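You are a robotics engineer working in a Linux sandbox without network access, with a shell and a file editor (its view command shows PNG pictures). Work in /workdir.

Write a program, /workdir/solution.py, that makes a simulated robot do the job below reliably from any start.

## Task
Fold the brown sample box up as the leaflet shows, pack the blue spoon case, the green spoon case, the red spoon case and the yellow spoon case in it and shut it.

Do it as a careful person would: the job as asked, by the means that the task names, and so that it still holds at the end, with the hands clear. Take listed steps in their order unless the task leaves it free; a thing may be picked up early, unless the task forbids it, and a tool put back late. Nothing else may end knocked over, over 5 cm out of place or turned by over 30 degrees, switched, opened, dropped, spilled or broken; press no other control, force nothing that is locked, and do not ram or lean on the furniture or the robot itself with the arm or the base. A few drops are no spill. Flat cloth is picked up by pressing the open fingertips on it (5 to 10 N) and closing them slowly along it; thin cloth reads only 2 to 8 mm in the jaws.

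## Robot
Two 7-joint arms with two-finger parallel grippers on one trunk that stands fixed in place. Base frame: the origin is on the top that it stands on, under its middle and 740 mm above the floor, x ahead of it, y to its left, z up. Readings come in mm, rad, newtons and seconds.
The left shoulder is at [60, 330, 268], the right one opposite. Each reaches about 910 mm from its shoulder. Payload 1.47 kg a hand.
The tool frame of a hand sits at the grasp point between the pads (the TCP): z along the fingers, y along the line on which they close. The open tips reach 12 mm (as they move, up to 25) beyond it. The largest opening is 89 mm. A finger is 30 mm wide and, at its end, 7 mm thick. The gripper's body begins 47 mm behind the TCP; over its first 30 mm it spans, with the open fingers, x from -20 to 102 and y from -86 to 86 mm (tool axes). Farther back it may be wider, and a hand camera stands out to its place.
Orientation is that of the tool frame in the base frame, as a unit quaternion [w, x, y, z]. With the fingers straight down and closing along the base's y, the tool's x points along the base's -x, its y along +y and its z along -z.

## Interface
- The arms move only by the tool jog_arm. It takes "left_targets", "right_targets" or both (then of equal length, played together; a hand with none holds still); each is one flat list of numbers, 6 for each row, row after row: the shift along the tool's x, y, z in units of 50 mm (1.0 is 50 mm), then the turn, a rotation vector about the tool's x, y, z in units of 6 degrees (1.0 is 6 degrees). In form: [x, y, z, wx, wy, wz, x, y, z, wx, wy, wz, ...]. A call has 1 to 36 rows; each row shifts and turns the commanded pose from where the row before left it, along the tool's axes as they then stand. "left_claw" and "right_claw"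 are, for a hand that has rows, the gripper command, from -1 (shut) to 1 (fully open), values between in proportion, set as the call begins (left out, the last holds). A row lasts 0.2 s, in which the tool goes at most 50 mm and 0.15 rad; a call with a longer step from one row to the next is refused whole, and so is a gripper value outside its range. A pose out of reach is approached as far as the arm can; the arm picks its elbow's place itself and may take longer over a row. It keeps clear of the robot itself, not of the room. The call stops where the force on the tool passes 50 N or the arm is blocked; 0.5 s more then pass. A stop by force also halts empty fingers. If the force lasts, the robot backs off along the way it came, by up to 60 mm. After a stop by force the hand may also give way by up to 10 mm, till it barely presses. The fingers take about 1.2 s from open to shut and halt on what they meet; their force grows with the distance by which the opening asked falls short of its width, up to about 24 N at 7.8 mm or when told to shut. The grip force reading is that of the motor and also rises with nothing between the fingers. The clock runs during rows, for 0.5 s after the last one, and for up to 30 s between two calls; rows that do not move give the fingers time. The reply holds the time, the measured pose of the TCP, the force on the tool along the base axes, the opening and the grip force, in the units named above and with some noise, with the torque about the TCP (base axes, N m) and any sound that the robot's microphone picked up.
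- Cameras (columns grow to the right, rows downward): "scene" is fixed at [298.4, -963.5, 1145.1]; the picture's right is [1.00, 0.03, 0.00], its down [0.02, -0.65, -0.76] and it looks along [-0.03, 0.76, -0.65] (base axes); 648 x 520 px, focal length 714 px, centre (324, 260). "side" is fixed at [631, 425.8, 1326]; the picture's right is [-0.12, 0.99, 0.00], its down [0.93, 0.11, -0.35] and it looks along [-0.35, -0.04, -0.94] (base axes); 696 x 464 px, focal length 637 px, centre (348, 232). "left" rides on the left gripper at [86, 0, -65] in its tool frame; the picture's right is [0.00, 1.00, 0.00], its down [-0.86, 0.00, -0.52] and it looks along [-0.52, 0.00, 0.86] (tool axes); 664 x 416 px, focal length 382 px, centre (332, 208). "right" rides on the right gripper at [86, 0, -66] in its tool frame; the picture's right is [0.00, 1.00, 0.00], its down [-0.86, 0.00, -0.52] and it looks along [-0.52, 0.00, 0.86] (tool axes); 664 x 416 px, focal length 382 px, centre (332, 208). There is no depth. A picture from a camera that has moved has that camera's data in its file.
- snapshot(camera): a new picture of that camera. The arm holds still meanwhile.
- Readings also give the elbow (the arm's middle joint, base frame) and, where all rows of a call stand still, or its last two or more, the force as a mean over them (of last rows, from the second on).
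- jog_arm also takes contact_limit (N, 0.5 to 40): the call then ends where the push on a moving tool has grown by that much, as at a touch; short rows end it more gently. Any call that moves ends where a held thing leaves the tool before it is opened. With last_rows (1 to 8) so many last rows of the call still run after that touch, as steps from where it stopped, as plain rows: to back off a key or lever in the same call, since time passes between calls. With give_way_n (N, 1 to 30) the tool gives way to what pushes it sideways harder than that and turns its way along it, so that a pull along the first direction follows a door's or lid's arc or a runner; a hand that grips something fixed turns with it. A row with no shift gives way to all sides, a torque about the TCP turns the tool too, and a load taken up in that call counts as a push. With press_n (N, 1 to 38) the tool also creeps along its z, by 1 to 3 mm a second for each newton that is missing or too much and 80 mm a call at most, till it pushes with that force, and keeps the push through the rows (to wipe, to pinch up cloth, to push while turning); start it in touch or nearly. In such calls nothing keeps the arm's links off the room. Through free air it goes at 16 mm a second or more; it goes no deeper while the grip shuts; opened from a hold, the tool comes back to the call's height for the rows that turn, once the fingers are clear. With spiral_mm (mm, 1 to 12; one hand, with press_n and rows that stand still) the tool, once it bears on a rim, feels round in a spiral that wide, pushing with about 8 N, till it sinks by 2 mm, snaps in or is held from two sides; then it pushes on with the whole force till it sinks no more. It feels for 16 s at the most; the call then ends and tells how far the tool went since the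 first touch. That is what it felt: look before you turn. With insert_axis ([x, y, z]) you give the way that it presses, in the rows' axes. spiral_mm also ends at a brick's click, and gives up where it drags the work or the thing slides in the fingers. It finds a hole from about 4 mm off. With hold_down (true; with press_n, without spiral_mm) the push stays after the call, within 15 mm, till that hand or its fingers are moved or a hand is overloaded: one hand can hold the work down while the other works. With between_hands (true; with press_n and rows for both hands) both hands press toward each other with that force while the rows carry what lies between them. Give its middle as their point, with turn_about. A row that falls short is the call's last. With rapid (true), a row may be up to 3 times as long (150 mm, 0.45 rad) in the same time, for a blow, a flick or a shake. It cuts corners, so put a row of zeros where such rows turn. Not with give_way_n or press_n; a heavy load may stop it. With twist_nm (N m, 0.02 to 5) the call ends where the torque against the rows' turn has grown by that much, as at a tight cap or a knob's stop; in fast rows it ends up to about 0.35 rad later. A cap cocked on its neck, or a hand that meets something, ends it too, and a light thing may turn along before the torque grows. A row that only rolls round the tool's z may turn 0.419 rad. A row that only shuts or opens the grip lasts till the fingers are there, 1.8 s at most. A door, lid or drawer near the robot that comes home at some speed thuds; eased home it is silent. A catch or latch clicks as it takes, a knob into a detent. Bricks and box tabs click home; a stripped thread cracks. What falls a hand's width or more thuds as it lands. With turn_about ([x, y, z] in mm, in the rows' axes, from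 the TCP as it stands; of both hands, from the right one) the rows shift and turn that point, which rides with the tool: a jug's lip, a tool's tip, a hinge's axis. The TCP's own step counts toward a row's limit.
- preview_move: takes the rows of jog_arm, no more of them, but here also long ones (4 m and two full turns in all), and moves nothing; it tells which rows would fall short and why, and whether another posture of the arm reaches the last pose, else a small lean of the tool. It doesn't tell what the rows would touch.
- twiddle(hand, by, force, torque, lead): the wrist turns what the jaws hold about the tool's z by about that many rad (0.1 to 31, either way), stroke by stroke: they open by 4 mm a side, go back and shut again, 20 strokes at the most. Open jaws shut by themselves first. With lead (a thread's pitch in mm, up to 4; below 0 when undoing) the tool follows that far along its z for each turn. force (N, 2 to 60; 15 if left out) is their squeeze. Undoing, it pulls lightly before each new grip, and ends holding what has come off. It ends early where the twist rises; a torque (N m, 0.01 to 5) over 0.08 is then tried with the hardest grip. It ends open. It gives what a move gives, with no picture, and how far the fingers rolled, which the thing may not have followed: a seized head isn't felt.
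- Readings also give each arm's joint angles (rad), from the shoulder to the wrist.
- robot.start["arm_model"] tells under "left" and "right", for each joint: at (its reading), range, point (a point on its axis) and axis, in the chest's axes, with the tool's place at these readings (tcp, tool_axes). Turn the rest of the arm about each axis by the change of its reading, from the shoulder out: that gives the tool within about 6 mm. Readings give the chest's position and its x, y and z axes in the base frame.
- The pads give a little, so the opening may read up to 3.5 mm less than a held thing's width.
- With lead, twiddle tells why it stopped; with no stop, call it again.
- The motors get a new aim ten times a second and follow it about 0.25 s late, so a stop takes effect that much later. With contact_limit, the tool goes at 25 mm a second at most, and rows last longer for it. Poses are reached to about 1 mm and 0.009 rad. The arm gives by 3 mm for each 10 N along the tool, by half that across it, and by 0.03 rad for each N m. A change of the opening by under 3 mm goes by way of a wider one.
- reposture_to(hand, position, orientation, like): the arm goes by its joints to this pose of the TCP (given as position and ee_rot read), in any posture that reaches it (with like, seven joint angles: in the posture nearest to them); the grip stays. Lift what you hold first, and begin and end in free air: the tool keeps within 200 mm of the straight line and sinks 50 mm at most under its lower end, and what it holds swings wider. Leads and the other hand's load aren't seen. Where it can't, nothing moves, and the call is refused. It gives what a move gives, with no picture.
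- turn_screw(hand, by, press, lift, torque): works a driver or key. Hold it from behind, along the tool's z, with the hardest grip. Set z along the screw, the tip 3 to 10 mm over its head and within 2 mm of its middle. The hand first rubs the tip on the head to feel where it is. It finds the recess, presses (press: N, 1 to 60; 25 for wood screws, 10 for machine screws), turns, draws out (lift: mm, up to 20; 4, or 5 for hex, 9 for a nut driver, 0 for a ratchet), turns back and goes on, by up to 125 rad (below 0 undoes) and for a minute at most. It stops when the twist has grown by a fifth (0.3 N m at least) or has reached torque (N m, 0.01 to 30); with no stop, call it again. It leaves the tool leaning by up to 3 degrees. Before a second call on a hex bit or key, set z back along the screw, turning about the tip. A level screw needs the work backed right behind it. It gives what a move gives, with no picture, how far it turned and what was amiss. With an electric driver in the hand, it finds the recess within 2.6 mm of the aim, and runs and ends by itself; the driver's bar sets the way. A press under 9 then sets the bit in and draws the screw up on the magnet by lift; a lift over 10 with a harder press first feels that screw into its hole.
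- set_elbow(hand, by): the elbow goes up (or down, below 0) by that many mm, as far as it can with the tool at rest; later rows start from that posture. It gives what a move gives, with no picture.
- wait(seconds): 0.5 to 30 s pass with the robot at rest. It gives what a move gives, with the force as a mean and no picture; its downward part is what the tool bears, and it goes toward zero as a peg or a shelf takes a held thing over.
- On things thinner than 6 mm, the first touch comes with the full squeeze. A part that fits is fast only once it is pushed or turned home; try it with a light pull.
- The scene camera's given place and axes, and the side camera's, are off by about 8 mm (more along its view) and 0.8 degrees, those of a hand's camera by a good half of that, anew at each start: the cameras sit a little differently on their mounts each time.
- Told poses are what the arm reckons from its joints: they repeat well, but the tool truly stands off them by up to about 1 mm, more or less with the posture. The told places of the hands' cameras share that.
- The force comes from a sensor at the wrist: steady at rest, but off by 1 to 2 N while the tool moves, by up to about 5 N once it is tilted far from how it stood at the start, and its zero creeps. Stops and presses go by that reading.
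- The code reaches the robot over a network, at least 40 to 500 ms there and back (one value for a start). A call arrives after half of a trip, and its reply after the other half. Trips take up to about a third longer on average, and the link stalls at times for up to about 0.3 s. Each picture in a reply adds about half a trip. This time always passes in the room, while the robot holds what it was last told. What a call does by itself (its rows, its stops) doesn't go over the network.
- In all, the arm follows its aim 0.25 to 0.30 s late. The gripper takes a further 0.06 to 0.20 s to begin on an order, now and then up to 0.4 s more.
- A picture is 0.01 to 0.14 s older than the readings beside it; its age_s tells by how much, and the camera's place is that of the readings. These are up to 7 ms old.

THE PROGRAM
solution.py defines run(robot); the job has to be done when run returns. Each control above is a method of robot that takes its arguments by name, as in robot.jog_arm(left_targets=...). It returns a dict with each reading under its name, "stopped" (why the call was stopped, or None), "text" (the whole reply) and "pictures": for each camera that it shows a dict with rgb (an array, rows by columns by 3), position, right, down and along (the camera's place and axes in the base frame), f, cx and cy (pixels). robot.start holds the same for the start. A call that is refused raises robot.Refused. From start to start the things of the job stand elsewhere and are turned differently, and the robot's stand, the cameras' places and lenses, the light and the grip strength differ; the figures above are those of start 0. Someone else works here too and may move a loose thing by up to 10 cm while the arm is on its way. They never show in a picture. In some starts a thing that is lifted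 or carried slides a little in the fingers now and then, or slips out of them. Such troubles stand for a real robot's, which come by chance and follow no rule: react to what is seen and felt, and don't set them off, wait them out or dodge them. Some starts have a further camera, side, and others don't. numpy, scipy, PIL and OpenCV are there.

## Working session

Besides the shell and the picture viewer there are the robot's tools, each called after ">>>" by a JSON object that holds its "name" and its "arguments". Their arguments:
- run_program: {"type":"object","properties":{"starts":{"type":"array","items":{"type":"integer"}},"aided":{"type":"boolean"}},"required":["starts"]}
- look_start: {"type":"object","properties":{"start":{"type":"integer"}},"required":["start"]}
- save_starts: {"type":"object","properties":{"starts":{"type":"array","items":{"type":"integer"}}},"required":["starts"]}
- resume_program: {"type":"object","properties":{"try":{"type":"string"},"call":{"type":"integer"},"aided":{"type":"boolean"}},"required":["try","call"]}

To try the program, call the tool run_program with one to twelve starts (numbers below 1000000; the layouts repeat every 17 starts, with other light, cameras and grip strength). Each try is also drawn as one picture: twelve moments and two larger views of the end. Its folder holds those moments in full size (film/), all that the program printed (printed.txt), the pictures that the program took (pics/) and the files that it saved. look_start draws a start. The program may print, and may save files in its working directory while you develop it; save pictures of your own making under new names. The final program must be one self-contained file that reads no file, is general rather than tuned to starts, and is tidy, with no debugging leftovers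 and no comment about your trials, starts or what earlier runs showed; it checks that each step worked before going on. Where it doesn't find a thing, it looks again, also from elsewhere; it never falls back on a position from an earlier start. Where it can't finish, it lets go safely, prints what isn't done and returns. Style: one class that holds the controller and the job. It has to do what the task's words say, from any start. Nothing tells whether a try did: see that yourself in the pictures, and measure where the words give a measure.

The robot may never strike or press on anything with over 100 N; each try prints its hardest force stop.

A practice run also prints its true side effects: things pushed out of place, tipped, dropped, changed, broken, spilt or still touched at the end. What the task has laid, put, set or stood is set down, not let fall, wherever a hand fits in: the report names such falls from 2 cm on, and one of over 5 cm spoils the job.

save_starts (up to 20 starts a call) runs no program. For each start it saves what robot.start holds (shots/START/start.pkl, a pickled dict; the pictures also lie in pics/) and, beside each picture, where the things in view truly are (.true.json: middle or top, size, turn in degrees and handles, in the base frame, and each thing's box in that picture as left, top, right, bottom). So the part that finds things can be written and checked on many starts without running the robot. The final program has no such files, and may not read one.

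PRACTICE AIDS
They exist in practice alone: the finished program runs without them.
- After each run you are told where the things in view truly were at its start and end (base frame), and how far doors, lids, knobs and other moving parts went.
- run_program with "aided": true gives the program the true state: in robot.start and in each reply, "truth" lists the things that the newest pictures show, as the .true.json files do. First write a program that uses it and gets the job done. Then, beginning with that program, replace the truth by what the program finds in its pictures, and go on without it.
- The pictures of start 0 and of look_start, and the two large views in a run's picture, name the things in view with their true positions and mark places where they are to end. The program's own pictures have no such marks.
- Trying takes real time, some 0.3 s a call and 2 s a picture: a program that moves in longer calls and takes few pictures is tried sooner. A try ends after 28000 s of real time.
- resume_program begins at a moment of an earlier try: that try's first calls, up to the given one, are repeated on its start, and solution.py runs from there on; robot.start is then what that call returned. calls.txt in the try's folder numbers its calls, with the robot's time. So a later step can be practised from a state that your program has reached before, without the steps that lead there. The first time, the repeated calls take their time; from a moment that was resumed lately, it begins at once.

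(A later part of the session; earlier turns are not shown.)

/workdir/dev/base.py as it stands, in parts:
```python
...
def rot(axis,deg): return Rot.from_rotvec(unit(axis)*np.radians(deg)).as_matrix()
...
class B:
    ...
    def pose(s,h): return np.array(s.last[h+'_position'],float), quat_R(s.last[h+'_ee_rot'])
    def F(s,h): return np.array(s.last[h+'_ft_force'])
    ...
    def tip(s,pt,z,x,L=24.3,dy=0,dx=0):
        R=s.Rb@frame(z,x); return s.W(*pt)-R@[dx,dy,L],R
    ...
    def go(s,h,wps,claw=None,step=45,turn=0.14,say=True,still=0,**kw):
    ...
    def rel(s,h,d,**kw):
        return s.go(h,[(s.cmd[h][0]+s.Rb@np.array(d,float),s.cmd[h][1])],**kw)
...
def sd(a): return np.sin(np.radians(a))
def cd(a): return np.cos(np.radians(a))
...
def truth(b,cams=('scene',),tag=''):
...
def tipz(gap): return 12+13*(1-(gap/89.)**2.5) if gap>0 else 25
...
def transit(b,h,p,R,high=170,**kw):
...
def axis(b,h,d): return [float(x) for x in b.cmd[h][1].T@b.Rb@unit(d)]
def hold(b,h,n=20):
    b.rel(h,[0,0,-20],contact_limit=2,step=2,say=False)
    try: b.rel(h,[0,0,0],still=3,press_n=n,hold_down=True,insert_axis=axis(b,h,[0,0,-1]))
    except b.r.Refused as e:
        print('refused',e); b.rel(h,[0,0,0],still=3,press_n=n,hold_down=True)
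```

>>> {"name": "run_program", "arguments": {"starts": [10], "aided": true}}

```text
start 10: the program ran to its end; ended at 43 s after 16 calls; force stops 0; side effects: sample box is still touched; picture: runs/009_start10/film.png
truly, at the start (base frame, mm): brown sample box middle [240.0, 2.0, 2.0], turned 112.0 degrees; blue spoon case middle [291.0, 291.0, 14.0], turned 94.0 degrees; brown sample box inside top [239.0, 2.0, 3.0], turned 112.0 degrees; green spoon case middle [289.0, 389.0, 14.0], turned 89.0 degrees; red spoon case middle [217.0, 289.0, 14.0], turned 87.0 degrees; yellow spoon case middle [215.0, 387.0, 14.0], turned 93.0 degrees; blue t-shirt middle [19.0, 601.0, 22.0], its own corners (two of the hem, then the upper outer ends) [[-140.0, 710.0, 40.0], [130.0, 701.0, 34.0], [176.0, 578.0, 20.0], [-119.0, 555.0, 36.0]], the middle of its top edge [54.0, 476.0, 44.0], 23% lying open; laundry basket middle [15.0, 600.0, 25.0], turned 90.0 degrees; brown sample box inner wall middle [374.0, 55.0, 2.0], turned to -0.0 degrees (shut 90.0, open 0.0); brown sample box wall top middle [349.0, 46.0, 2.0], turned to -0.0 degrees (shut 90.0, open 0.0); brown sample box left front ear middle [369.0, -70.0, 2.0], turned to -0.0 degrees (shut 90.0, open 0.0); brown sample box front wall middle [324.0, 36.0, 2.0], turned to -0.0 degrees (shut 90.0, open 0.0); brown sample box left side middle [283.0, -105.0, 2.0], turned to 0.0 degrees (shut 90.0, open 0.0); brown sample box right front ear middle [284.0, 143.0, 2.0], turned to -0.0 degrees (shut 90.0, open 0.0); steel tray middle [253.0, 339.0, 6.0], turned 91.0 degrees; brown sample box right side middle [198.0, 109.0, 2.0], turned to 0.0 degrees (shut 90.0, open 0.0)
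truly, at the end (base frame, mm): brown sample box middle [241.0, 0.0, 2.0], turned 112.0 degrees; blue spoon case middle [291.0, 291.0, 14.0], turned 94.0 degrees; brown sample box inside top [240.0, 0.0, 3.0], turned 112.0 degrees; green spoon case middle [289.0, 389.0, 14.0], turned 89.0 degrees; red spoon case middle [217.0, 289.0, 14.0], turned 87.0 degrees; yellow spoon case middle [215.0, 387.0, 14.0], turned 93.0 degrees; brown sample box left side middle [284.0, -107.0, 2.0], turned to 0.0 degrees (shut 90.0, open 0.0); brown sample box right side middle [199.0, 108.0, 2.0], turned to 0.1 degrees (shut 90.0, open 0.0); brown sample box back wall middle [158.0, -33.0, 2.0], turned to 0.1 degrees (shut 90.0, open 0.0); brown sample box front wall middle [325.0, 34.0, 2.0], turned to 0.0 degrees (shut 90.0, open 0.0); brown sample box left back ear middle [200.0, -139.0, 2.0], turned to 0.1 degrees (shut 90.0, open 0.0); brown sample box left front ear middle [370.0, -73.0, 2.0], turned to -0.0 degrees (shut 90.0, open 0.0); brown sample box right back ear middle [116.0, 74.0, 2.0], turned to 0.1 degrees (shut 90.0, open 0.0); brown sample box wall top middle [350.0, 44.0, 2.0], turned to -0.0 degrees (shut 90.0, open 0.0); brown sample box right front ear middle [285.0, 141.0, 2.0], turned to -0.0 degrees (shut 90.0, open 0.0); brown sample box inner wall middle [375.0, 53.0, 2.0], turned to -0.0 degrees (shut 90.0, open 0.0)
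truly, parts that move: brown sample box inner wall turns from 90 (shut) to 0 (open) degrees: -0 at the start, -0 to -0 on the way, -0 at the end; brown sample box wall top turns from 90 (shut) to 0 (open) degrees: -0 at the start, -0 to -0 on the way, -0 at the end; brown sample box left front ear turns from 90 (shut) to 0 (open) degrees: -0 at the start, -0 to -0 on the way, -0 at the end; brown sample box front wall turns from 90 (shut) to 0 (open) degrees: -0 at the start, -0 to -0 on the way, 0 at the end; brown sample box left side turns from 90 (shut) to 0 (open) degrees: 0 at the start, 0 to 9.2 on the way, 0 at the end; brown sample box right front ear turns from 90 (shut) to 0 (open) degrees: -0 at the start, -0 to -0 on the way, -0 at the end; brown sample box right side turns from 90 (shut) to 0 (open) degrees: 0 at the start, 0 to 0.1 on the way, 0.1 at the end; brown sample box left back ear turns from 90 (shut) to 0 (open) degrees: 0 at the start, 0 to 0.1 on the way, 0.1 at the end
  T  [240.0, 2.0, 2.0] 112.0 tilt 0 
r [  -1.3 -152.2   34.4] err [-1.3 -0.2  0.1] F [0.1 0.1 0.3] gap 0.0 
l [-0.7 29.  37. ] err [-0.7 -0.2  1.1] F [ 0.3  0.4 -0.2] gap 0.0 
l [-0.8 28.9 27.4] err [-0.8 -0.3 11.5] F [0.3 0.3 0.3] gap 0.0 stopped in row 7 (left
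l [-0.7 27.7 26.5] err [ 0.1 -1.2 -0.9] F [-0.8  7.6 20.5] gap 0.0 
r [  -1.2 -152.1   24.4] err [-0.  -0.1  4.7] F [-0.2 -0.1  0.6] gap 0.0 stopped in row 9 (righ
r [  -0.8 -146.8   24.4] err [  0.4 -14.7   0. ] F [ 0.2 -1.2  0. ] gap 0.0 stopped in row 8 (righ
r [  -0.8 -146.6   24.4] err [-0.  -0.6  0. ] F [ 1.  -2.7 -0.2] gap 0.0 
r [  -0.7 -146.5   24.3] err [ 0.  -1.3 -0.1] F [-0.6 -3.5  1.1] gap 0.0 
r [  -0.9 -146.1   24.3] err [-0.1 -1.7 -0.1] F [ 0.3 -5.9  0.9] gap 0.0 
r [  -0.9 -145.7   27.8] err [-0.2 -1.4 -0.7] F [ 0.9 -6.3 -0.4] gap 0.0 
r [  -0.9 -145.4   31.9] err [-0.2 -1.7 -0.7] F [ 1.4 -5.9 -1.3] gap 0.0 
r [  -1.3 -141.2   40.7] err [-0.5  0.4  0.2] F [ 0.1 -0.1  0.3] gap 0.0 
r [  -1.3 -138.3   48.4] err [-0.5 -0.2  0.5] F [0. 0. 0.] gap 0.0 
  T  [241.0, 1.0, 2.0] 112.0 tilt 0 
[-3.2  5.8 20.1]
```

```bash
cd /workdir; python3 - <<'EOF'
t=open('dev/base.py').read()
import re
t=re.sub(r"def tipz\(gap\).*\n","def tipz(gap): return -30.7+np.sqrt(55.**2-(gap/2-9.6)**2)+0.85\ndef cl(gap): return float(np.clip(gap/44.4-1,-1,1))\n",t)
open('dev/base.py','w').write(t)
exec(t); print([round(tipz(g),1) for g in (0,20,44,68,88.8)])
EOF
cat > dev/e5.py <<'EOF'
def run(robot):
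    b=B(robot); truth(b)
    h='right'
    D=[0,0,-1];X=[-1,0,0]
    g=68
    transit(b,h,*b.tip((0,-142.5,10),D,X,L=tipz(g),dy=-g/2),claw=cl(g))
    b.rel(h,[0,0,-15],contact_limit=2,step=1.5)
    b.rel(h,[0,0,0],still=2,press_n=22)
    print(b.last['right_torque'],b.Rb.T@b.pose(h)[1][:,2]*57.3)
    b.rel(h,[0,0,0],still=5,press_n=22,claw=cl(g-11)); print(b.last['right_grip_force'])
    print(b.last['right_torque'],b.Rb.T@b.pose(h)[1][:,2]*57.3)
    truth(b,('right',))
    gap=b.last['right_finger_gap']
    for i in range(3):
        b.last=robot.jog_arm(right_targets=[0,0,0,2.5/6,0,0]*3,turn_about=[0,gap/2+3,tipz(gap)],press_n=22); b.cmd[h]=b.pose(h)
        print(b.last['right_finger_gap'],b.last['right_grip_force'],b.Rb.T@b.F(h),b.Rb.T@b.pose(h)[1][:,2]*57.3)
        truth(b,('right',))
    b.rel(h,[0,-3,5],claw=cl(g+8),still=3)
    b.rel(h,[0,0,50]); truth(b,('right',))
EOF
cat dev/base.py dev/e5.py > solution.py
```

```text
[np.float64(24.3), np.float64(25.1), np.float64(23.7), np.float64(19.4), np.float64(12.7)]
```

>>> {"name": "run_program", "arguments": {"starts": [10], "aided": true}}

```text
start 10: the program ran to its end; ended at 19 s after 15 calls; force stops 0; side effects: none; picture: runs/010_start10/film.png
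truly, at the start (base frame, mm): brown sample box middle [240.0, 2.0, 2.0], turned 112.0 degrees; blue spoon case middle [291.0, 291.0, 14.0], turned 94.0 degrees; brown sample box inside top [239.0, 2.0, 3.0], turned 112.0 degrees; green spoon case middle [289.0, 389.0, 14.0], turned 89.0 degrees; red spoon case middle [217.0, 289.0, 14.0], turned 87.0 degrees; yellow spoon case middle [215.0, 387.0, 14.0], turned 93.0 degrees; blue t-shirt middle [19.0, 601.0, 22.0], its own corners (two of the hem, then the upper outer ends) [[-140.0, 710.0, 40.0], [130.0, 701.0, 34.0], [176.0, 578.0, 20.0], [-119.0, 555.0, 36.0]], the middle of its top edge [54.0, 476.0, 44.0], 23% lying open; laundry basket middle [15.0, 600.0, 25.0], turned 90.0 degrees; brown sample box inner wall middle [374.0, 55.0, 2.0], turned to -0.0 degrees (shut 90.0, open 0.0); brown sample box wall top middle [349.0, 46.0, 2.0], turned to -0.0 degrees (shut 90.0, open 0.0); brown sample box left front ear middle [369.0, -70.0, 2.0], turned to -0.0 degrees (shut 90.0, open 0.0); brown sample box front wall middle [324.0, 36.0, 2.0], turned to -0.0 degrees (shut 90.0, open 0.0); brown sample box left side middle [283.0, -105.0, 2.0], turned to 0.0 degrees (shut 90.0, open 0.0); brown sample box right front ear middle [284.0, 143.0, 2.0], turned to -0.0 degrees (shut 90.0, open 0.0); steel tray middle [253.0, 339.0, 6.0], turned 91.0 degrees; brown sample box right side middle [198.0, 109.0, 2.0], turned to 0.0 degrees (shut 90.0, open 0.0)
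truly, at the end (base frame, mm): brown sample box middle [240.0, 4.0, 2.0], turned 112.0 degrees; blue spoon case middle [291.0, 291.0, 14.0], turned 94.0 degrees; brown sample box inside top [239.0, 4.0, 3.0], turned 112.0 degrees; green spoon case middle [289.0, 389.0, 14.0], turned 89.0 degrees; red spoon case middle [217.0, 289.0, 14.0], turned 87.0 degrees; yellow spoon case middle [215.0, 387.0, 14.0], turned 93.0 degrees; brown sample box left side middle [284.0, -102.0, 3.0], turned to 2.5 degrees (shut 90.0, open 0.0); brown sample box left back ear middle [200.0, -136.0, 3.0], turned to 0.1 degrees (shut 90.0, open 0.0); brown sample box left front ear middle [369.0, -68.0, 3.0], turned to 0.0 degrees (shut 90.0, open 0.0); brown sample box back wall middle [157.0, -30.0, 2.0], turned to 0.0 degrees (shut 90.0, open 0.0); brown sample box front wall middle [324.0, 38.0, 2.0], turned to 0.1 degrees (shut 90.0, open 0.0); brown sample box wall top middle [349.0, 48.0, 2.0], turned to -0.0 degrees (shut 90.0, open 0.0); brown sample box left lid wing middle [114.0, -160.0, 2.0], turned to 0.0 degrees (shut 90.0, open 0.0); brown sample box inner wall middle [373.0, 58.0, 2.0], turned to -0.0 degrees (shut 90.0, open 0.0); brown sample box lid middle [78.0, -62.0, 2.0], turned to 0.0 degrees (shut 90.0, open 0.0); brown sample box right side middle [197.0, 111.0, 2.0], turned to 0.0 degrees (shut 90.0, open 0.0)
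truly, parts that move: brown sample box inner wall turns from 90 (shut) to 0 (open) degrees: -0 at the start, -0 to -0 on the way, -0 at the end; brown sample box wall top turns from 90 (shut) to 0 (open) degrees: -0 at the start, -0 to -0 on the way, -0 at the end; brown sample box left front ear turns from 90 (shut) to 0 (open) degrees: -0 at the start, -0 to -0 on the way, 0 at the end; brown sample box front wall turns from 90 (shut) to 0 (open) degrees: -0 at the start, -0 to 0.2 on the way, 0.1 at the end; brown sample box left side turns from 90 (shut) to 0 (open) degrees: 0 at the start, 0 to 10.6 on the way, 2.5 at the end; brown sample box right front ear turns from 90 (shut) to 0 (open) degrees: -0 at the start, -0 to -0 on the way, -0 at the end; brown sample box right side turns from 90 (shut) to 0 (open) degrees: 0 at the start, 0 to 0 on the way, 0 at the end; brown sample box left back ear turns from 90 (shut) to 0 (open) degrees: 0 at the start, 0 to 0.1 on the way, 0.1 at the end
  T  [240.0, 2.0, 2.0] 112.0 tilt 0 
r [  -1.1 -109.1   29.8] err [-1.1 -0.6  0.4] F [-0.  -0.6  0.2] gap 68.0 
r [   0.1 -108.6   22. ] err [ 0.1 -0.1  7.6] F [-0.  -0.3  0.8] gap 68.0 stopped in row 7 (righ
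r [   1.6 -106.    18.5] err [ 1.5  2.5 -3.5] F [-5.8  3.2 19.5] gap 72.0 
[0.11, 0.16, -0.14] [ -0.1   0.2 -57.3]
r [   2.3 -108.6   22.3] err [ 0.7 -2.5  3.8] F [-5.  -7.  23.2] gap 62.0 
16.0
[0.54, 0.31, 0.09] [  0.1   1.  -57.3]
  T  [242.0, 2.0, 2.0] 112.0 tilt 0 LS=1
62.8 18.4 [-4.4 -5.6 24.9] [  0.3  -6.1 -57. ]
  T  [242.0, 2.0, 2.0] 112.0 tilt 0 LS=11
58.0 1.1 [1.4 1.6 4.2] [  0.3 -14.4 -55.5]
  T  [241.0, 3.0, 2.0] 112.0 tilt 0 LS=2
57.2 0.0 [-0.5 -1.   2.6] [  0.2 -14.5 -55.4]
  T  [240.0, 4.0, 2.0] 112.0 tilt 0 LS=2
r [   0.5 -105.9   26.3] err [-0.3 -0.2 -0.2] F [-0.5 -0.8  1.8] gap 76.4 
r [   0.3 -105.5   75.9] err [-0.5  0.2 -0.6] F [ 0.2 -0.2  0.1] gap 76.0 
  T  [240.0, 4.0, 2.0] 112.0 tilt 0 LS=2
```

```bash
cd /workdir; cat > dev/e5.py <<'EOF'
def run(robot):
    b=B(robot); T=truth(b)
    h='right'
    X=[-1,0,0]
    g=60
    for k in range(3):
        a=T['brown sample box left side']['now']
        if a>25: break
        D=[0,sd(3),-cd(3)]
        tgt=b.tip((0,-141.5,12),D,X,L=tipz(g),dy=-g/2)
        if k==0: transit(b,h,*tgt,claw=cl(g),say=False)
        else: b.go(h,[tgt],claw=cl(g),say=False)
        b.rel(h,[0,0,-15],contact_limit=2,step=1.5)
        b.rel(h,[0,0,0],still=5,press_n=25,claw=cl(g-10)); print(b.last['right_grip_force'],b.last['right_torque'],b.Rb.T@b.pose(h)[1][:,2]*57.3)
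        gap=b.last['right_finger_gap']
        b.last=robot.jog_arm(right_targets=[0,0,0,3/6,0,0]*9,turn_about=[0,gap/2+3,tipz(gap)],press_n=25); b.cmd[h]=b.pose(h)
        print(b.last['right_finger_gap'],b.last['right_grip_force'],b.Rb.T@b.F(h),b.Rb.T@b.pose(h)[1][:,2]*57.3,b.last['stopped'])
        truth(b,('right',))
        b.rel(h,[0,-3,5],claw=cl(g+12),still=3,say=False)
        b.rel(h,[0,0,50],say=False); T=truth(b,('right',))
    for over in (0,15,30,45):
        a=T['brown sample box left side']['now']
        b.go(h,[b.tip((0,-91.5-25,60),[0,0,-1],X,L=tipz(70))],claw=cl(70),say=False)
        b.go(h,[b.tip((0,-91.5-25,7),[0,0,-1],X,L=tipz(70))],say=False,step=15)
        b.go(h,[b.tip((0,-91.5,12),[0,0,-1],X,L=24.3)],claw=-1,step=5,still=3)
        if over:
            wps=[b.tip((0,-91.5+10.5*sd(t),1.5+10.5*cd(t)),[0,-sd(t),-cd(t)],X) for t in np.linspace(0,over,6)]
            b.go(h,wps,still=2)
        truth(b,('right',),'held')
        b.go(h,wps[::-1] if over else [b.cmd[h]],claw=cl(70),say=False,still=3)
        b.rel(h,[0,0,60],say=False); T=truth(b,('right',),'free')
    robot.wait(seconds=10); truth(b,('right',),'10s')
EOF
cat dev/base.py dev/e5.py > solution.py
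```

```text
(no output)
```

>>> {"name": "run_program", "arguments": {"starts": [10], "aided": true}}

```text
start 10: the program ran to its end; ended at 100 s after 58 calls; force stops 0; side effects: none; picture: runs/011_start10/film.png
truly, at the start (base frame, mm): brown sample box middle [240.0, 2.0, 2.0], turned 112.0 degrees; blue spoon case middle [291.0, 291.0, 14.0], turned 94.0 degrees; brown sample box inside top [239.0, 2.0, 3.0], turned 112.0 degrees; green spoon case middle [289.0, 389.0, 14.0], turned 89.0 degrees; red spoon case middle [217.0, 289.0, 14.0], turned 87.0 degrees; yellow spoon case middle [215.0, 387.0, 14.0], turned 93.0 degrees; blue t-shirt middle [19.0, 601.0, 22.0], its own corners (two of the hem, then the upper outer ends) [[-140.0, 710.0, 40.0], [130.0, 701.0, 34.0], [176.0, 578.0, 20.0], [-119.0, 555.0, 36.0]], the middle of its top edge [54.0, 476.0, 44.0], 23% lying open; laundry basket middle [15.0, 600.0, 25.0], turned 90.0 degrees; brown sample box inner wall middle [374.0, 55.0, 2.0], turned to -0.0 degrees (shut 90.0, open 0.0); brown sample box wall top middle [349.0, 46.0, 2.0], turned to -0.0 degrees (shut 90.0, open 0.0); brown sample box left front ear middle [369.0, -70.0, 2.0], turned to -0.0 degrees (shut 90.0, open 0.0); brown sample box front wall middle [324.0, 36.0, 2.0], turned to -0.0 degrees (shut 90.0, open 0.0); brown sample box left side middle [283.0, -105.0, 2.0], turned to 0.0 degrees (shut 90.0, open 0.0); brown sample box right front ear middle [284.0, 143.0, 2.0], turned to -0.0 degrees (shut 90.0, open 0.0); steel tray middle [253.0, 339.0, 6.0], turned 91.0 degrees; brown sample box right side middle [198.0, 109.0, 2.0], turned to 0.0 degrees (shut 90.0, open 0.0)
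truly, at the end (base frame, mm): brown sample box middle [214.0, 64.0, 2.0], turned 112.0 degrees; blue spoon case middle [291.0, 291.0, 14.0], turned 94.0 degrees; brown sample box inside top [212.0, 63.0, 3.0], turned 112.0 degrees; green spoon case middle [289.0, 389.0, 14.0], turned 89.0 degrees; red spoon case middle [217.0, 290.0, 14.0], turned 87.0 degrees; yellow spoon case middle [215.0, 388.0, 14.0], turned 93.0 degrees; brown sample box left side middle [258.0, -42.0, 2.0], turned to 0.2 degrees (shut 90.0, open 0.0); brown sample box left back ear middle [175.0, -76.0, 2.0], turned to 0.3 degrees (shut 90.0, open 0.0); brown sample box left front ear middle [343.0, -7.0, 2.0], turned to 0.3 degrees (shut 90.0, open 0.0); brown sample box front wall middle [297.0, 99.0, 2.0], turned to 0.2 degrees (shut 90.0, open 0.0); brown sample box back wall middle [131.0, 30.0, 2.0], turned to -0.0 degrees (shut 90.0, open 0.0); brown sample box wall top middle [322.0, 109.0, 2.0], turned to -0.0 degrees (shut 90.0, open 0.0); brown sample box inner wall middle [347.0, 119.0, 2.0], turned to -0.0 degrees (shut 90.0, open 0.0); brown sample box left lid wing middle [89.0, -100.0, 2.0], turned to 0.1 degrees (shut 90.0, open 0.0); brown sample box lid middle [52.0, -3.0, 2.0], turned to 0.0 degrees (shut 90.0, open 0.0); blue t-shirt middle [19.0, 601.0, 22.0], its own corners (two of the hem, then the upper outer ends) [[-140.0, 710.0, 40.0], [130.0, 701.0, 34.0], [176.0, 578.0, 20.0], [-119.0, 555.0, 36.0]], the middle of its top edge [54.0, 476.0, 44.0], 23% lying open
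truly, parts that move: brown sample box inner wall turns from 90 (shut) to 0 (open) degrees: -0 at the start, -0 to -0 on the way, -0 at the end; brown sample box wall top turns from 90 (shut) to 0 (open) degrees: -0 at the start, -0 to -0 on the way, -0 at the end; brown sample box left front ear turns from 90 (shut) to 0 (open) degrees: -0 at the start, -0 to 0.3 on the way, 0.3 at the end; brown sample box front wall turns from 90 (shut) to 0 (open) degrees: -0 at the start, -0 to 0.2 on the way, 0.2 at the end; brown sample box left side turns from 90 (shut) to 0 (open) degrees: 0 at the start, 0 to 0.3 on the way, 0.2 at the end; brown sample box right front ear turns from 90 (shut) to 0 (open) degrees: -0 at the start, -0 to -0 on the way, -0 at the end; brown sample box right side turns from 90 (shut) to 0 (open) degrees: 0 at the start, 0 to 0.1 on the way, 0.1 at the end; brown sample box left back ear turns from 90 (shut) to 0 (open) degrees: 0 at the start, 0 to 0.3 on the way, 0.3 at the end
  T  [240.0, 2.0, 2.0] 112.0 tilt 0 
r [   0.1 -113.5   22.7] err [ 0.1 -0.8  2.9] F [0.  0.1 0.8] gap 60.0 stopped in row 10 (rig
r [   0.4 -113.2   23.6] err [0.3 0.3 0.9] F [-6.9 -4.  25.3] gap 51.6 
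6.9 [-0.37, 0.08, 0.01] [  0.    2.6 -57.2]
54.0 8.8 [-2.6 -3.4 20.6] [  0.3 -23.1 -52.4] None
  T  [238.0, 7.0, 2.0] 112.0 tilt 0 
  T  [235.0, 13.0, 2.0] 112.0 tilt 0 
r [  -1.8 -113.7   22.6] err [-1.8 -1.   2.8] F [0.2 0.  0.5] gap 60.0 stopped in row 5 (righ
r [  -1.2 -113.5   23.5] err [0.6 0.2 0.9] F [-8.2 -2.7 25.4] gap 51.6 
6.7 [-0.26, 0.01, -0.02] [ -0.2   2.6 -57.2]
52.4 1.9 [-3.1 -4.1 22.9] [ -0.1 -23.3 -52.4] None
  T  [233.0, 18.0, 2.0] 112.0 tilt 0 
  T  [229.0, 25.0, 2.0] 112.0 tilt 0 
r [  -2.  -113.    22.4] err [-2.  -0.3  2.6] F [-0.3 -0.1  1.1] gap 60.4 stopped in row 5 (righ
r [  -1.1 -112.2   23.7] err [0.8 0.7 1.3] F [-6.9 -2.4 22.4] gap 51.6 
5.3 [-0.28, 0.01, -0.01] [ -0.2   2.5 -57.2]
53.6 8.2 [-3.9 -4.5 23.6] [ -0.  -23.2 -52.4] None
  T  [228.0, 31.0, 2.0] 112.0 tilt 0 
  T  [224.0, 38.0, 2.0] 112.0 tilt 0 
r [ -2.4 -92.1  27.8] err [-2.4 -0.6 -8.5] F [-0.2 -0.3  0.2] gap 0.0 
  T held [225.0, 37.0, 2.0] 112.0 tilt 0 
  T free [224.0, 38.0, 2.0] 112.0 tilt 0 
r [ -2.3 -92.2  27.7] err [-2.3 -0.7 -8.6] F [-0.  -0.3  0.5] gap 0.0 stopped in row 8 (righ
r [  0.4 -82.5  35.4] err [0.4 0.  0.3] F [ 0.4 -0.1  0.4] gap 0.0 
  T held [226.0, 36.0, 2.0] 112.0 tilt 0 
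  T free [226.0, 36.0, 2.0] 112.0 tilt 0 
r [ -0.  -91.1  36.5] err [-0.   0.4  0.2] F [ 0.2 -0.1  0.5] gap 0.0 
r [  0.1 -74.2  32.7] err [ 0.1 -0.1  1.1] F [ 0.3 -0.3  0.6] gap 0.0 
  T held [226.0, 36.0, 2.0] 112.0 tilt 0 
  T free [220.0, 48.0, 2.0] 113.0 tilt 0 
r [  0.1 -91.2  37. ] err [0.1 0.3 0.7] F [-0.1 -0.3  0.2] gap 0.0 
r [  0.7 -66.5  27.1] err [0.7 0.4 1. ] F [ 0.2 -0.5  0.6] gap 0.0 
  T held [220.0, 48.0, 2.0] 113.0 tilt 0 
  T free [214.0, 64.0, 2.0] 112.0 tilt 0 
  T 10s [214.0, 64.0, 2.0] 112.0 tilt 0
```

```bash
cd /workdir; python3 - <<'EOF'
t=open('dev/e5.py').read()
t=t.replace("g=60","g=66").replace("sd(3),-cd(3)","sd(1.5),-cd(1.5)").replace("cl(g-10)","cl(g-14)").replace("gap/2+3","gap/2+5.5")
t=t.replace("    for over in (0,15,30,45):","    if T['brown sample box left side']['now']<15: return\n    for over in (0,15,30,45):")
open('dev/e5.py','w').write(t)
EOF
cat dev/base.py dev/e5.py > solution.py
```

```text
(no output)
```

>>> {"name": "run_program", "arguments": {"starts": [10], "aided": true}}

```text
start 10: the program ran to its end; ended at 38 s after 25 calls; force stops 0; side effects: none; picture: runs/012_start10/film.png
truly, at the start (base frame, mm): brown sample box middle [240.0, 2.0, 2.0], turned 112.0 degrees; blue spoon case middle [291.0, 291.0, 14.0], turned 94.0 degrees; brown sample box inside top [239.0, 2.0, 3.0], turned 112.0 degrees; green spoon case middle [289.0, 389.0, 14.0], turned 89.0 degrees; red spoon case middle [217.0, 289.0, 14.0], turned 87.0 degrees; yellow spoon case middle [215.0, 387.0, 14.0], turned 93.0 degrees; blue t-shirt middle [19.0, 601.0, 22.0], its own corners (two of the hem, then the upper outer ends) [[-140.0, 710.0, 40.0], [130.0, 701.0, 34.0], [176.0, 578.0, 20.0], [-119.0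, 555.0, 36.0]], the middle of its top edge [54.0, 476.0, 44.0], 23% lying open; laundry basket middle [15.0, 600.0, 25.0], turned 90.0 degrees; brown sample box inner wall middle [374.0, 55.0, 2.0], turned to -0.0 degrees (shut 90.0, open 0.0); brown sample box wall top middle [349.0, 46.0, 2.0], turned to -0.0 degrees (shut 90.0, open 0.0); brown sample box left front ear middle [369.0, -70.0, 2.0], turned to -0.0 degrees (shut 90.0, open 0.0); brown sample box front wall middle [324.0, 36.0, 2.0], turned to -0.0 degrees (shut 90.0, open 0.0); brown sample box left side middle [283.0, -105.0, 2.0], turned to 0.0 degrees (shut 90.0, open 0.0); brown sample box right front ear middle [284.0, 143.0, 2.0], turned to -0.0 degrees (shut 90.0, open 0.0); steel tray middle [253.0, 339.0, 6.0], turned 91.0 degrees; brown sample box right side middle [198.0, 109.0, 2.0], turned to 0.0 degrees (shut 90.0, open 0.0)
truly, at the end (base frame, mm): brown sample box middle [234.0, 15.0, 2.0], turned 111.0 degrees; blue spoon case middle [291.0, 291.0, 14.0], turned 94.0 degrees; brown sample box inside top [232.0, 14.0, 3.0], turned 111.0 degrees; green spoon case middle [289.0, 389.0, 14.0], turned 89.0 degrees; red spoon case middle [217.0, 289.0, 14.0], turned 87.0 degrees; yellow spoon case middle [215.0, 387.0, 14.0], turned 93.0 degrees; brown sample box left side middle [276.0, -93.0, 2.0], turned to 0.1 degrees (shut 90.0, open 0.0); brown sample box left back ear middle [192.0, -125.0, 2.0], turned to 0.5 degrees (shut 90.0, open 0.0); brown sample box left front ear middle [362.0, -59.0, 2.0], turned to 0.2 degrees (shut 90.0, open 0.0); brown sample box back wall middle [150.0, -18.0, 2.0], turned to 0.0 degrees (shut 90.0, open 0.0); brown sample box front wall middle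 [318.0, 47.0, 2.0], turned to 0.1 degrees (shut 90.0, open 0.0); brown sample box wall top middle [343.0, 57.0, 2.0], turned to -0.0 degrees (shut 90.0, open 0.0); brown sample box left lid wing middle [106.0, -147.0, 2.0], turned to 0.0 degrees (shut 90.0, open 0.0); brown sample box inner wall middle [368.0, 67.0, 2.0], turned to -0.0 degrees (shut 90.0, open 0.0); brown sample box lid middle [71.0, -49.0, 2.0], turned to 0.0 degrees (shut 90.0, open 0.0); brown sample box right side middle [192.0, 122.0, 2.0], turned to 0.1 degrees (shut 90.0, open 0.0)
truly, parts that move: brown sample box inner wall turns from 90 (shut) to 0 (open) degrees: -0 at the start, -0 to -0 on the way, -0 at the end; brown sample box wall top turns from 90 (shut) to 0 (open) degrees: -0 at the start, -0 to -0 on the way, -0 at the end; brown sample box left front ear turns from 90 (shut) to 0 (open) degrees: -0 at the start, -0 to 0.2 on the way, 0.2 at the end; brown sample box front wall turns from 90 (shut) to 0 (open) degrees: -0 at the start, -0 to 0.1 on the way, 0.1 at the end; brown sample box left side turns from 90 (shut) to 0 (open) degrees: 0 at the start, -0.1 to 0.1 on the way, 0.1 at the end; brown sample box right front ear turns from 90 (shut) to 0 (open) degrees: -0 at the start, -0 to -0 on the way, -0 at the end; brown sample box right side turns from 90 (shut) to 0 (open) degrees: 0 at the start, 0 to 0.1 on the way, 0.1 at the end; brown sample box left back ear turns from 90 (shut) to 0 (open) degrees: 0 at the start, 0 to 0.5 on the way, 0.5 at the end
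  T  [240.0, 2.0, 2.0] 112.0 tilt 0 
r [  -0.1 -109.1   21.7] err [-0.1 -0.1  3.9] F [ 0.1 -0.4  0.6] gap 66.0 stopped in row 9 (righ
r [   0.8 -109.5   23.9] err [ 0.8 -0.3  2.2] F [-6.8 -4.8 25.1] gap 54.4 
8.2 [-0.31, 0.04, 0.03] [ -0.    1.1 -57.3]
55.2 6.1 [-0.7 -5.2 24.5] [  0.4 -24.2 -51.9] None
  T  [243.0, 2.0, 2.0] 112.0 tilt 0 
  T  [237.0, 9.0, 2.0] 112.0 tilt 0 
r [  -2.5 -109.1   21.7] err [-2.5 -0.1  3.9] F [-0.4 -0.6  1.9] gap 66.0 stopped in row 4 (righ
r [  -1.2 -109.6   24.3] err [ 1.3 -0.5  2.6] F [-5.5 -4.7 23.8] gap 53.6 
7.7 [-0.3, -0.05, 0.02] [ -0.2   1.  -57.3]
55.2 5.4 [ 0.6 -1.7 19.8] [  0.  -24.4 -51.8] None
  T  [241.0, 7.0, 2.0] 111.0 tilt 0 
  T  [235.0, 13.0, 2.0] 112.0 tilt 0 
r [  -4.  -112.1   22.1] err [-4.  -3.   4.3] F [0.  0.  0.5] gap 66.0 stopped in row 3 (righ
r [  -2.8 -111.5   23.9] err [1.2 0.6 1.8] F [-6.7 -3.1 24.8] gap 54.0 
7.7 [-0.24, 0.01, 0.01] [ -0.2   0.6 -57.3]
55.2 4.4 [-1.7 -4.  24.1] [  0.  -24.5 -51.8] None
  T  [240.0, 8.0, 2.0] 111.0 tilt 0 
  T  [234.0, 15.0, 2.0] 111.0 tilt 0
```

```bash
cd /workdir; cat > dev/e5.py <<'EOF'
def run(robot):
    b=B(robot); T=truth(b)
    h='right'
    X=[-1,0,0]
    for k,(g,tilt,N,G,clr) in enumerate([(66,0,25,18,2),(66,0,35,21,2),(60,.7,35,21,2),(60,-.7,25,15,2),(80,0,30,21,2)]):
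        a=T['brown sample box left side']['now']
        if a>25: break
        print('TRY',g,tilt,N,G)
        D=[0,sd(tilt),-cd(tilt)]
        tgt=b.tip((0,-138.5-clr,8),D,X,L=tipz(g),dy=-g/2)
        if k==0: transit(b,h,*tgt,claw=cl(g),say=False)
        else: b.go(h,[tgt],claw=cl(g),say=False,still=1)
        b.rel(h,[0,0,-5],still=1,say=False)
        b.rel(h,[0,0,0],still=2,press_n=N)
        ask=g-6
        for i in range(4):
            b.rel(h,[0,0,0],still=2,press_n=N,claw=cl(ask)); print(ask,b.last['right_grip_force'],b.last['right_torque'],b.Rb.T@b.pose(h)[1][:,2]*57.3)
            if b.last['right_grip_force']>G: break
            ask-=3.5
        gap=b.last['right_finger_gap']
        b.last=robot.jog_arm(right_targets=[0,0,0,3/6,0,0]*8,turn_about=[0,gap/2+5.5,tipz(gap)],press_n=N); b.cmd[h]=b.pose(h)
        print(b.last['right_finger_gap'],b.last['right_grip_force'],b.Rb.T@b.F(h),b.Rb.T@b.pose(h)[1][:,2]*57.3,b.last['stopped'])
        truth(b,('right',))
        b.rel(h,[0,0,3],still=1,say=False)
        b.rel(h,[0,0,1],claw=cl(g+6),still=2,say=False)
        b.rel(h,[0,0,40],say=False); T=truth(b,('right',))
    if T['brown sample box left side']['now']<15: return
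    for over in (0,15,30,45):
        a=T['brown sample box left side']['now']
        b.go(h,[b.tip((0,-91.5-25,60),[0,0,-1],X,L=tipz(70))],claw=cl(70),say=False)
        b.go(h,[b.tip((0,-91.5-25,7),[0,0,-1],X,L=tipz(70))],say=False,step=15)
        b.go(h,[b.tip((0,-91.5,12),[0,0,-1],X,L=24.3)],claw=-1,step=5,still=3)
        if over:
            wps=[b.tip((0,-91.5+10.5*sd(t),1.5+10.5*cd(t)),[0,-sd(t),-cd(t)],X) for t in np.linspace(0,over,6)]
            b.go(h,wps,still=2)
        truth(b,('right',),'held')
        b.go(h,wps[::-1] if over else [b.cmd[h]],claw=cl(70),say=False,still=3)
        b.rel(h,[0,0,60],say=False); T=truth(b,('right',),'free')
    robot.wait(seconds=10); truth(b,('right',),'10s')
EOF
cat dev/base.py dev/e5.py > solution.py
```

```text
(no output)
```

>>> {"name": "run_program", "arguments": {"starts": [10], "aided": true}}

```text
start 10: the program ran to its end; ended at 82 s after 57 calls; force stops 0; side effects: none; picture: runs/013_start10/film.png
truly, at the start (base frame, mm): brown sample box middle [240.0, 2.0, 2.0], turned 112.0 degrees; blue spoon case middle [291.0, 291.0, 14.0], turned 94.0 degrees; brown sample box inside top [239.0, 2.0, 3.0], turned 112.0 degrees; green spoon case middle [289.0, 389.0, 14.0], turned 89.0 degrees; red spoon case middle [217.0, 289.0, 14.0], turned 87.0 degrees; yellow spoon case middle [215.0, 387.0, 14.0], turned 93.0 degrees; blue t-shirt middle [19.0, 601.0, 22.0], its own corners (two of the hem, then the upper outer ends) [[-140.0, 710.0, 40.0], [130.0, 701.0, 34.0], [176.0, 578.0, 20.0], [-119.0, 555.0, 36.0]], the middle of its top edge [54.0, 476.0, 44.0], 23% lying open; laundry basket middle [15.0, 600.0, 25.0], turned 90.0 degrees; brown sample box inner wall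 middle [374.0, 55.0, 2.0], turned to -0.0 degrees (shut 90.0, open 0.0); brown sample box wall top middle [349.0, 46.0, 2.0], turned to -0.0 degrees (shut 90.0, open 0.0); brown sample box left front ear middle [369.0, -70.0, 2.0], turned to -0.0 degrees (shut 90.0, open 0.0); brown sample box front wall middle [324.0, 36.0, 2.0], turned to -0.0 degrees (shut 90.0, open 0.0); brown sample box left side middle [283.0, -105.0, 2.0], turned to 0.0 degrees (shut 90.0, open 0.0); brown sample box right front ear middle [284.0, 143.0, 2.0], turned to -0.0 degrees (shut 90.0, open 0.0); steel tray middle [253.0, 339.0, 6.0], turned 91.0 degrees; brown sample box right side middle [198.0, 109.0, 2.0], turned to 0.0 degrees (shut 90.0, open 0.0)
truly, at the end (base frame, mm): brown sample box middle [215.0, 47.0, 2.0], turned 115.0 degrees; blue spoon case middle [291.0, 291.0, 14.0], turned 94.0 degrees; brown sample box inside top [214.0, 47.0, 3.0], turned 115.0 degrees; green spoon case middle [289.0, 389.0, 14.0], turned 89.0 degrees; red spoon case middle [217.0, 289.0, 14.0], turned 87.0 degrees; yellow spoon case middle [215.0, 387.0, 14.0], turned 93.0 degrees; brown sample box left side middle [263.0, -57.0, 3.0], turned to 4.6 degrees (shut 90.0, open 0.0); brown sample box left back ear middle [182.0, -94.0, 4.0], turned to 1.1 degrees (shut 90.0, open 0.0); brown sample box left front ear middle [347.0, -18.0, 4.0], turned to 0.2 degrees (shut 90.0, open 0.0); brown sample box back wall middle [133.0, 10.0, 2.0], turned to 0.0 degrees (shut 90.0, open 0.0); brown sample box front wall middle [297.0, 85.0, 2.0], turned to 0.2 degrees (shut 90.0, open 0.0); brown sample box wall top middle [322.0, 96.0, 2.0], turned to -0.0 degrees (shut 90.0, open 0.0); brown sample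 box left lid wing middle [97.0, -122.0, 2.0], turned to 0.1 degrees (shut 90.0, open 0.0); brown sample box inner wall middle [346.0, 107.0, 2.0], turned to -0.0 degrees (shut 90.0, open 0.0); brown sample box lid middle [56.0, -26.0, 2.0], turned to -0.0 degrees (shut 90.0, open 0.0); brown sample box right side middle [167.0, 152.0, 2.0], turned to 0.2 degrees (shut 90.0, open 0.0)
truly, parts that move: brown sample box inner wall turns from 90 (shut) to 0 (open) degrees: -0 at the start, -0 to -0 on the way, -0 at the end; brown sample box wall top turns from 90 (shut) to 0 (open) degrees: -0 at the start, -0 to -0 on the way, -0 at the end; brown sample box left front ear turns from 90 (shut) to 0 (open) degrees: -0 at the start, -0 to 0.3 on the way, 0.2 at the end; brown sample box front wall turns from 90 (shut) to 0 (open) degrees: -0 at the start, -0 to 0.2 on the way, 0.2 at the end; brown sample box left side turns from 90 (shut) to 0 (open) degrees: 0 at the start, -0.2 to 4.6 on the way, 4.6 at the end; brown sample box right front ear turns from 90 (shut) to 0 (open) degrees: -0 at the start, -0 to -0 on the way, -0 at the end; brown sample box right side turns from 90 (shut) to 0 (open) degrees: 0 at the start, 0 to 0.2 on the way, 0.2 at the end; brown sample box left back ear turns from 90 (shut) to 0 (open) degrees: 0 at the start, 0 to 1.2 on the way, 1.1 at the end
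1.2 -57.3]
64.4 0.0 [-0.7 -0.6  2.5] [  0.1 -15.3 -55.2] stopped in row 7 (right hand): the held thing left the tool; the commanded pose is now the measured one
  T  [241.0, 3.0, 2.0] 112.0 tilt 0 
  T  [240.0, 6.0, 2.0] 112.0 tilt 0 
TRY 66 0 35 21
r [   1.3 -104.6   18.8] err [ 1.3  2.9 -4.1] F [-10.5   0.6  33.9] gap 70.0 
r [   1.2 -105.6   19.6] err [-0.1 -1.   0.8] F [-11.4  -4.9  36.2] gap 68.0 
60 21.6 [0.01, 0.39, 0.01] [  0.1   0.5 -57.3]
65.2 9.4 [ -7.5 -14.   41. ] [  0.3 -21.2 -53.2] None
  T  [240.0, 9.0, 2.0] 113.0 tilt 0 
  T  [237.0, 16.0, 2.0] 113.0 tilt 0 
TRY 60 0.7 35 21
r [  -0.7 -109.7   19. ] err [-0.7  1.  -5.6] F [-8.  -5.5 32.4] gap 66.0 
r [   0.6 -110.9   20.3] err [ 1.4 -1.1  1.3] F [-7.4 -9.5 36.9] gap 59.2 
54 16.6 [-0.66, -0.09, -0.06] [  0.2  -2.4 -57.3]
r [   0.8 -110.8   21.7] err [0.1 0.1 1.4] F [-6.6 -8.9 35.8] gap 54.8 
50.5 13.8 [-0.73, -0.09, -0.11] [  0.1  -2.5 -57.2]
r [   0.9 -110.    23.2] err [0.1 0.8 1.5] F [-7.1 -6.9 33.9] gap 50.0 
47.0 10.9 [-0.67, -0.09, -0.16] [  0.2  -2.7 -57.2]
r [   1.  -109.6   24. ] err [0.1 0.4 0.8] F [-6.  -6.4 34.2] gap 46.4 
43.5 9.2 [-0.71, -0.09, -0.17] [  0.2  -2.7 -57.2]
48.4 11.2 [ 0.2 -1.7 31.5] [  0.2 -25.6 -51.2] None
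  T  [237.0, 17.0, 2.0] 113.0 tilt 0 LBE=1
  T  [230.0, 23.0, 2.0] 113.0 tilt 0 LBE=1
TRY 60 -0.7 25 15
r [  -2.2 -112.2   20.1] err [-2.2 -1.9 -3.8] F [-5.7 -0.8 24.3] gap 64.4 
r [  -1.9 -113.5   21.9] err [ 0.3 -1.3  1.8] F [-4.7 -4.2 25.6] gap 57.2 
54 11.2 [-0.27, 0.15, -0.22] [  0.1   0.1 -57.3]
r [  -1.6 -114.4   22.3] err [ 0.3 -0.9  0.4] F [-2.7 -6.3 22.1] gap 54.8 
50.5 13.7 [0.14, 0.18, -0.14] [  0.    0.7 -57.3]
r [  -1.3 -114.8   24.3] err [ 0.3 -0.5  2. ] F [-1.9 -8.5 23.4] gap 50.0 
47.0 14.3 [0.39, 0.26, 0.07] [ -0.    1.1 -57.3]
r [  -1.  -114.9   24.7] err [ 0.3 -0.1  0.4] F [-2.3 -8.  25. ] gap 48.0 
43.5 17.0 [0.39, 0.33, 0.11] [  0.1   1.1 -57.3]
42.8 0.0 [-0.6 -1.1  3.7] [ -0.1 -22.5 -52.7] stopped in row 8 (right hand): the held thing left the tool; the commanded pose is now the measured one
  T  [226.0, 28.0, 2.0] 113.0 tilt 0 LS=3 LBE=1
  T  [219.0, 39.0, 2.0] 114.0 tilt 0 LS=4 LBE=1
TRY 80 0 30 21
r [  0.7 -97.   14.2] err [ 0.7  3.5 -4.8] F [-8.5 -0.1 28.2] gap 84.4 
r [  1.5 -98.5  16. ] err [ 0.7 -1.5  1.8] F [-10.5  -5.1  32.7] gap 81.2 
74 24.7 [0.33, 0.36, 0.02] [  0.    0.6 -57.3]
76.8 6.3 [-7.1 -6.3 31.7] [  0.5 -20.2 -53.6] None
  T  [217.0, 46.0, 1.0] 115.0 tilt 0 LS=3 LBE=1
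  T  [215.0, 47.0, 2.0] 115.0 tilt 0 LS=5 LBE=1
```

```bash
cd /workdir; cat > dev/e6.py <<'EOF'
def run(robot):
    b=B(robot); truth(b)
    L,h='left','right'
    D=[0,0,-1];X=[-1,0,0]
    transit(b,h,*b.tip((0,-152,8),D,X),claw=-1,say=False)
    z=[0,-sd(12),-cd(12)]
    transit(b,L,*b.tip((0,25,10),z,[-1,0,0]),claw=-1,say=False)
    hold(b,L,30)
    b.rel(h,[0,0,-15],contact_limit=2,step=1.5,say=False)
    b.rel(h,[0,20,0],contact_limit=3,step=1)
    b.rel(h,[0,0,0],still=3,press_n=12,insert_axis=axis(b,h,[0,1,0]))
    F=b.Rb.T@b.F(h)
    if F[1]<-8:
        for i in range(3):
            b.last=robot.jog_arm(right_targets=[0,0,0,2.5/6,0,0]*3,turn_about=[0,53.5,22.8],press_n=12,insert_axis=[0,1,0]); b.cmd[h]=b.pose(h)
            print(b.Rb.T@(b.pose(h)[0]-b.O),b.Rb.T@b.F(h),b.Rb.T@b.pose(h)[1][:,2]*57.3,b.last['stopped'])
            truth(b,('right',))
    else:
        b.rel(h,[0,3.5,0],still=2)
        p,R=b.cmd[h]; c=p+b.Rb@[0,50,-22.8]
        for a in (7,14,21):
            Q=rot(b.Rb[:,0],-a)
            b.go(h,[(c+Q@(p-c),Q@R)],turn=.04,still=2); truth(b,('right',))
    b.rel(h,[0,-15,5],say=False); T=truth(b,('right',))
    if T['brown sample box left side']['now']<8: return
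    b.go(h,[b.tip((0,-155,2),D,X)],say=False)
    b.rel(h,[0,20,0],contact_limit=3,step=1)
    b.rel(h,[0,2.5,0],still=1)
    a0=T['brown sample box left side']['now']
    for a in (30,45,60):
        b.go(h,[b.tip((0,-91.5-6-47*cd(a)+3,47*sd(a)*.8-6),D,X)],step=3,still=2); truth(b,('right',))
    for a in (90,105,120,135):
        zt=28 if a<125 else 22
        v=-91.5-8+(zt*np.tan(np.radians(a-90)))
        b.go(h,[b.tip((0,v,zt),D,X)],step=5,still=2); truth(b,('right',),'held')
        b.rel(h,[0,-35,0],step=8,say=False); truth(b,('right',),'free')
        if a>=105 and b.T['brown sample box left side']['now']>95: break
    robot.wait(seconds=10); truth(b,('right',),'10s')
EOF
cat dev/base.py dev/e6.py > solution.py
```

```text
(no output)
```

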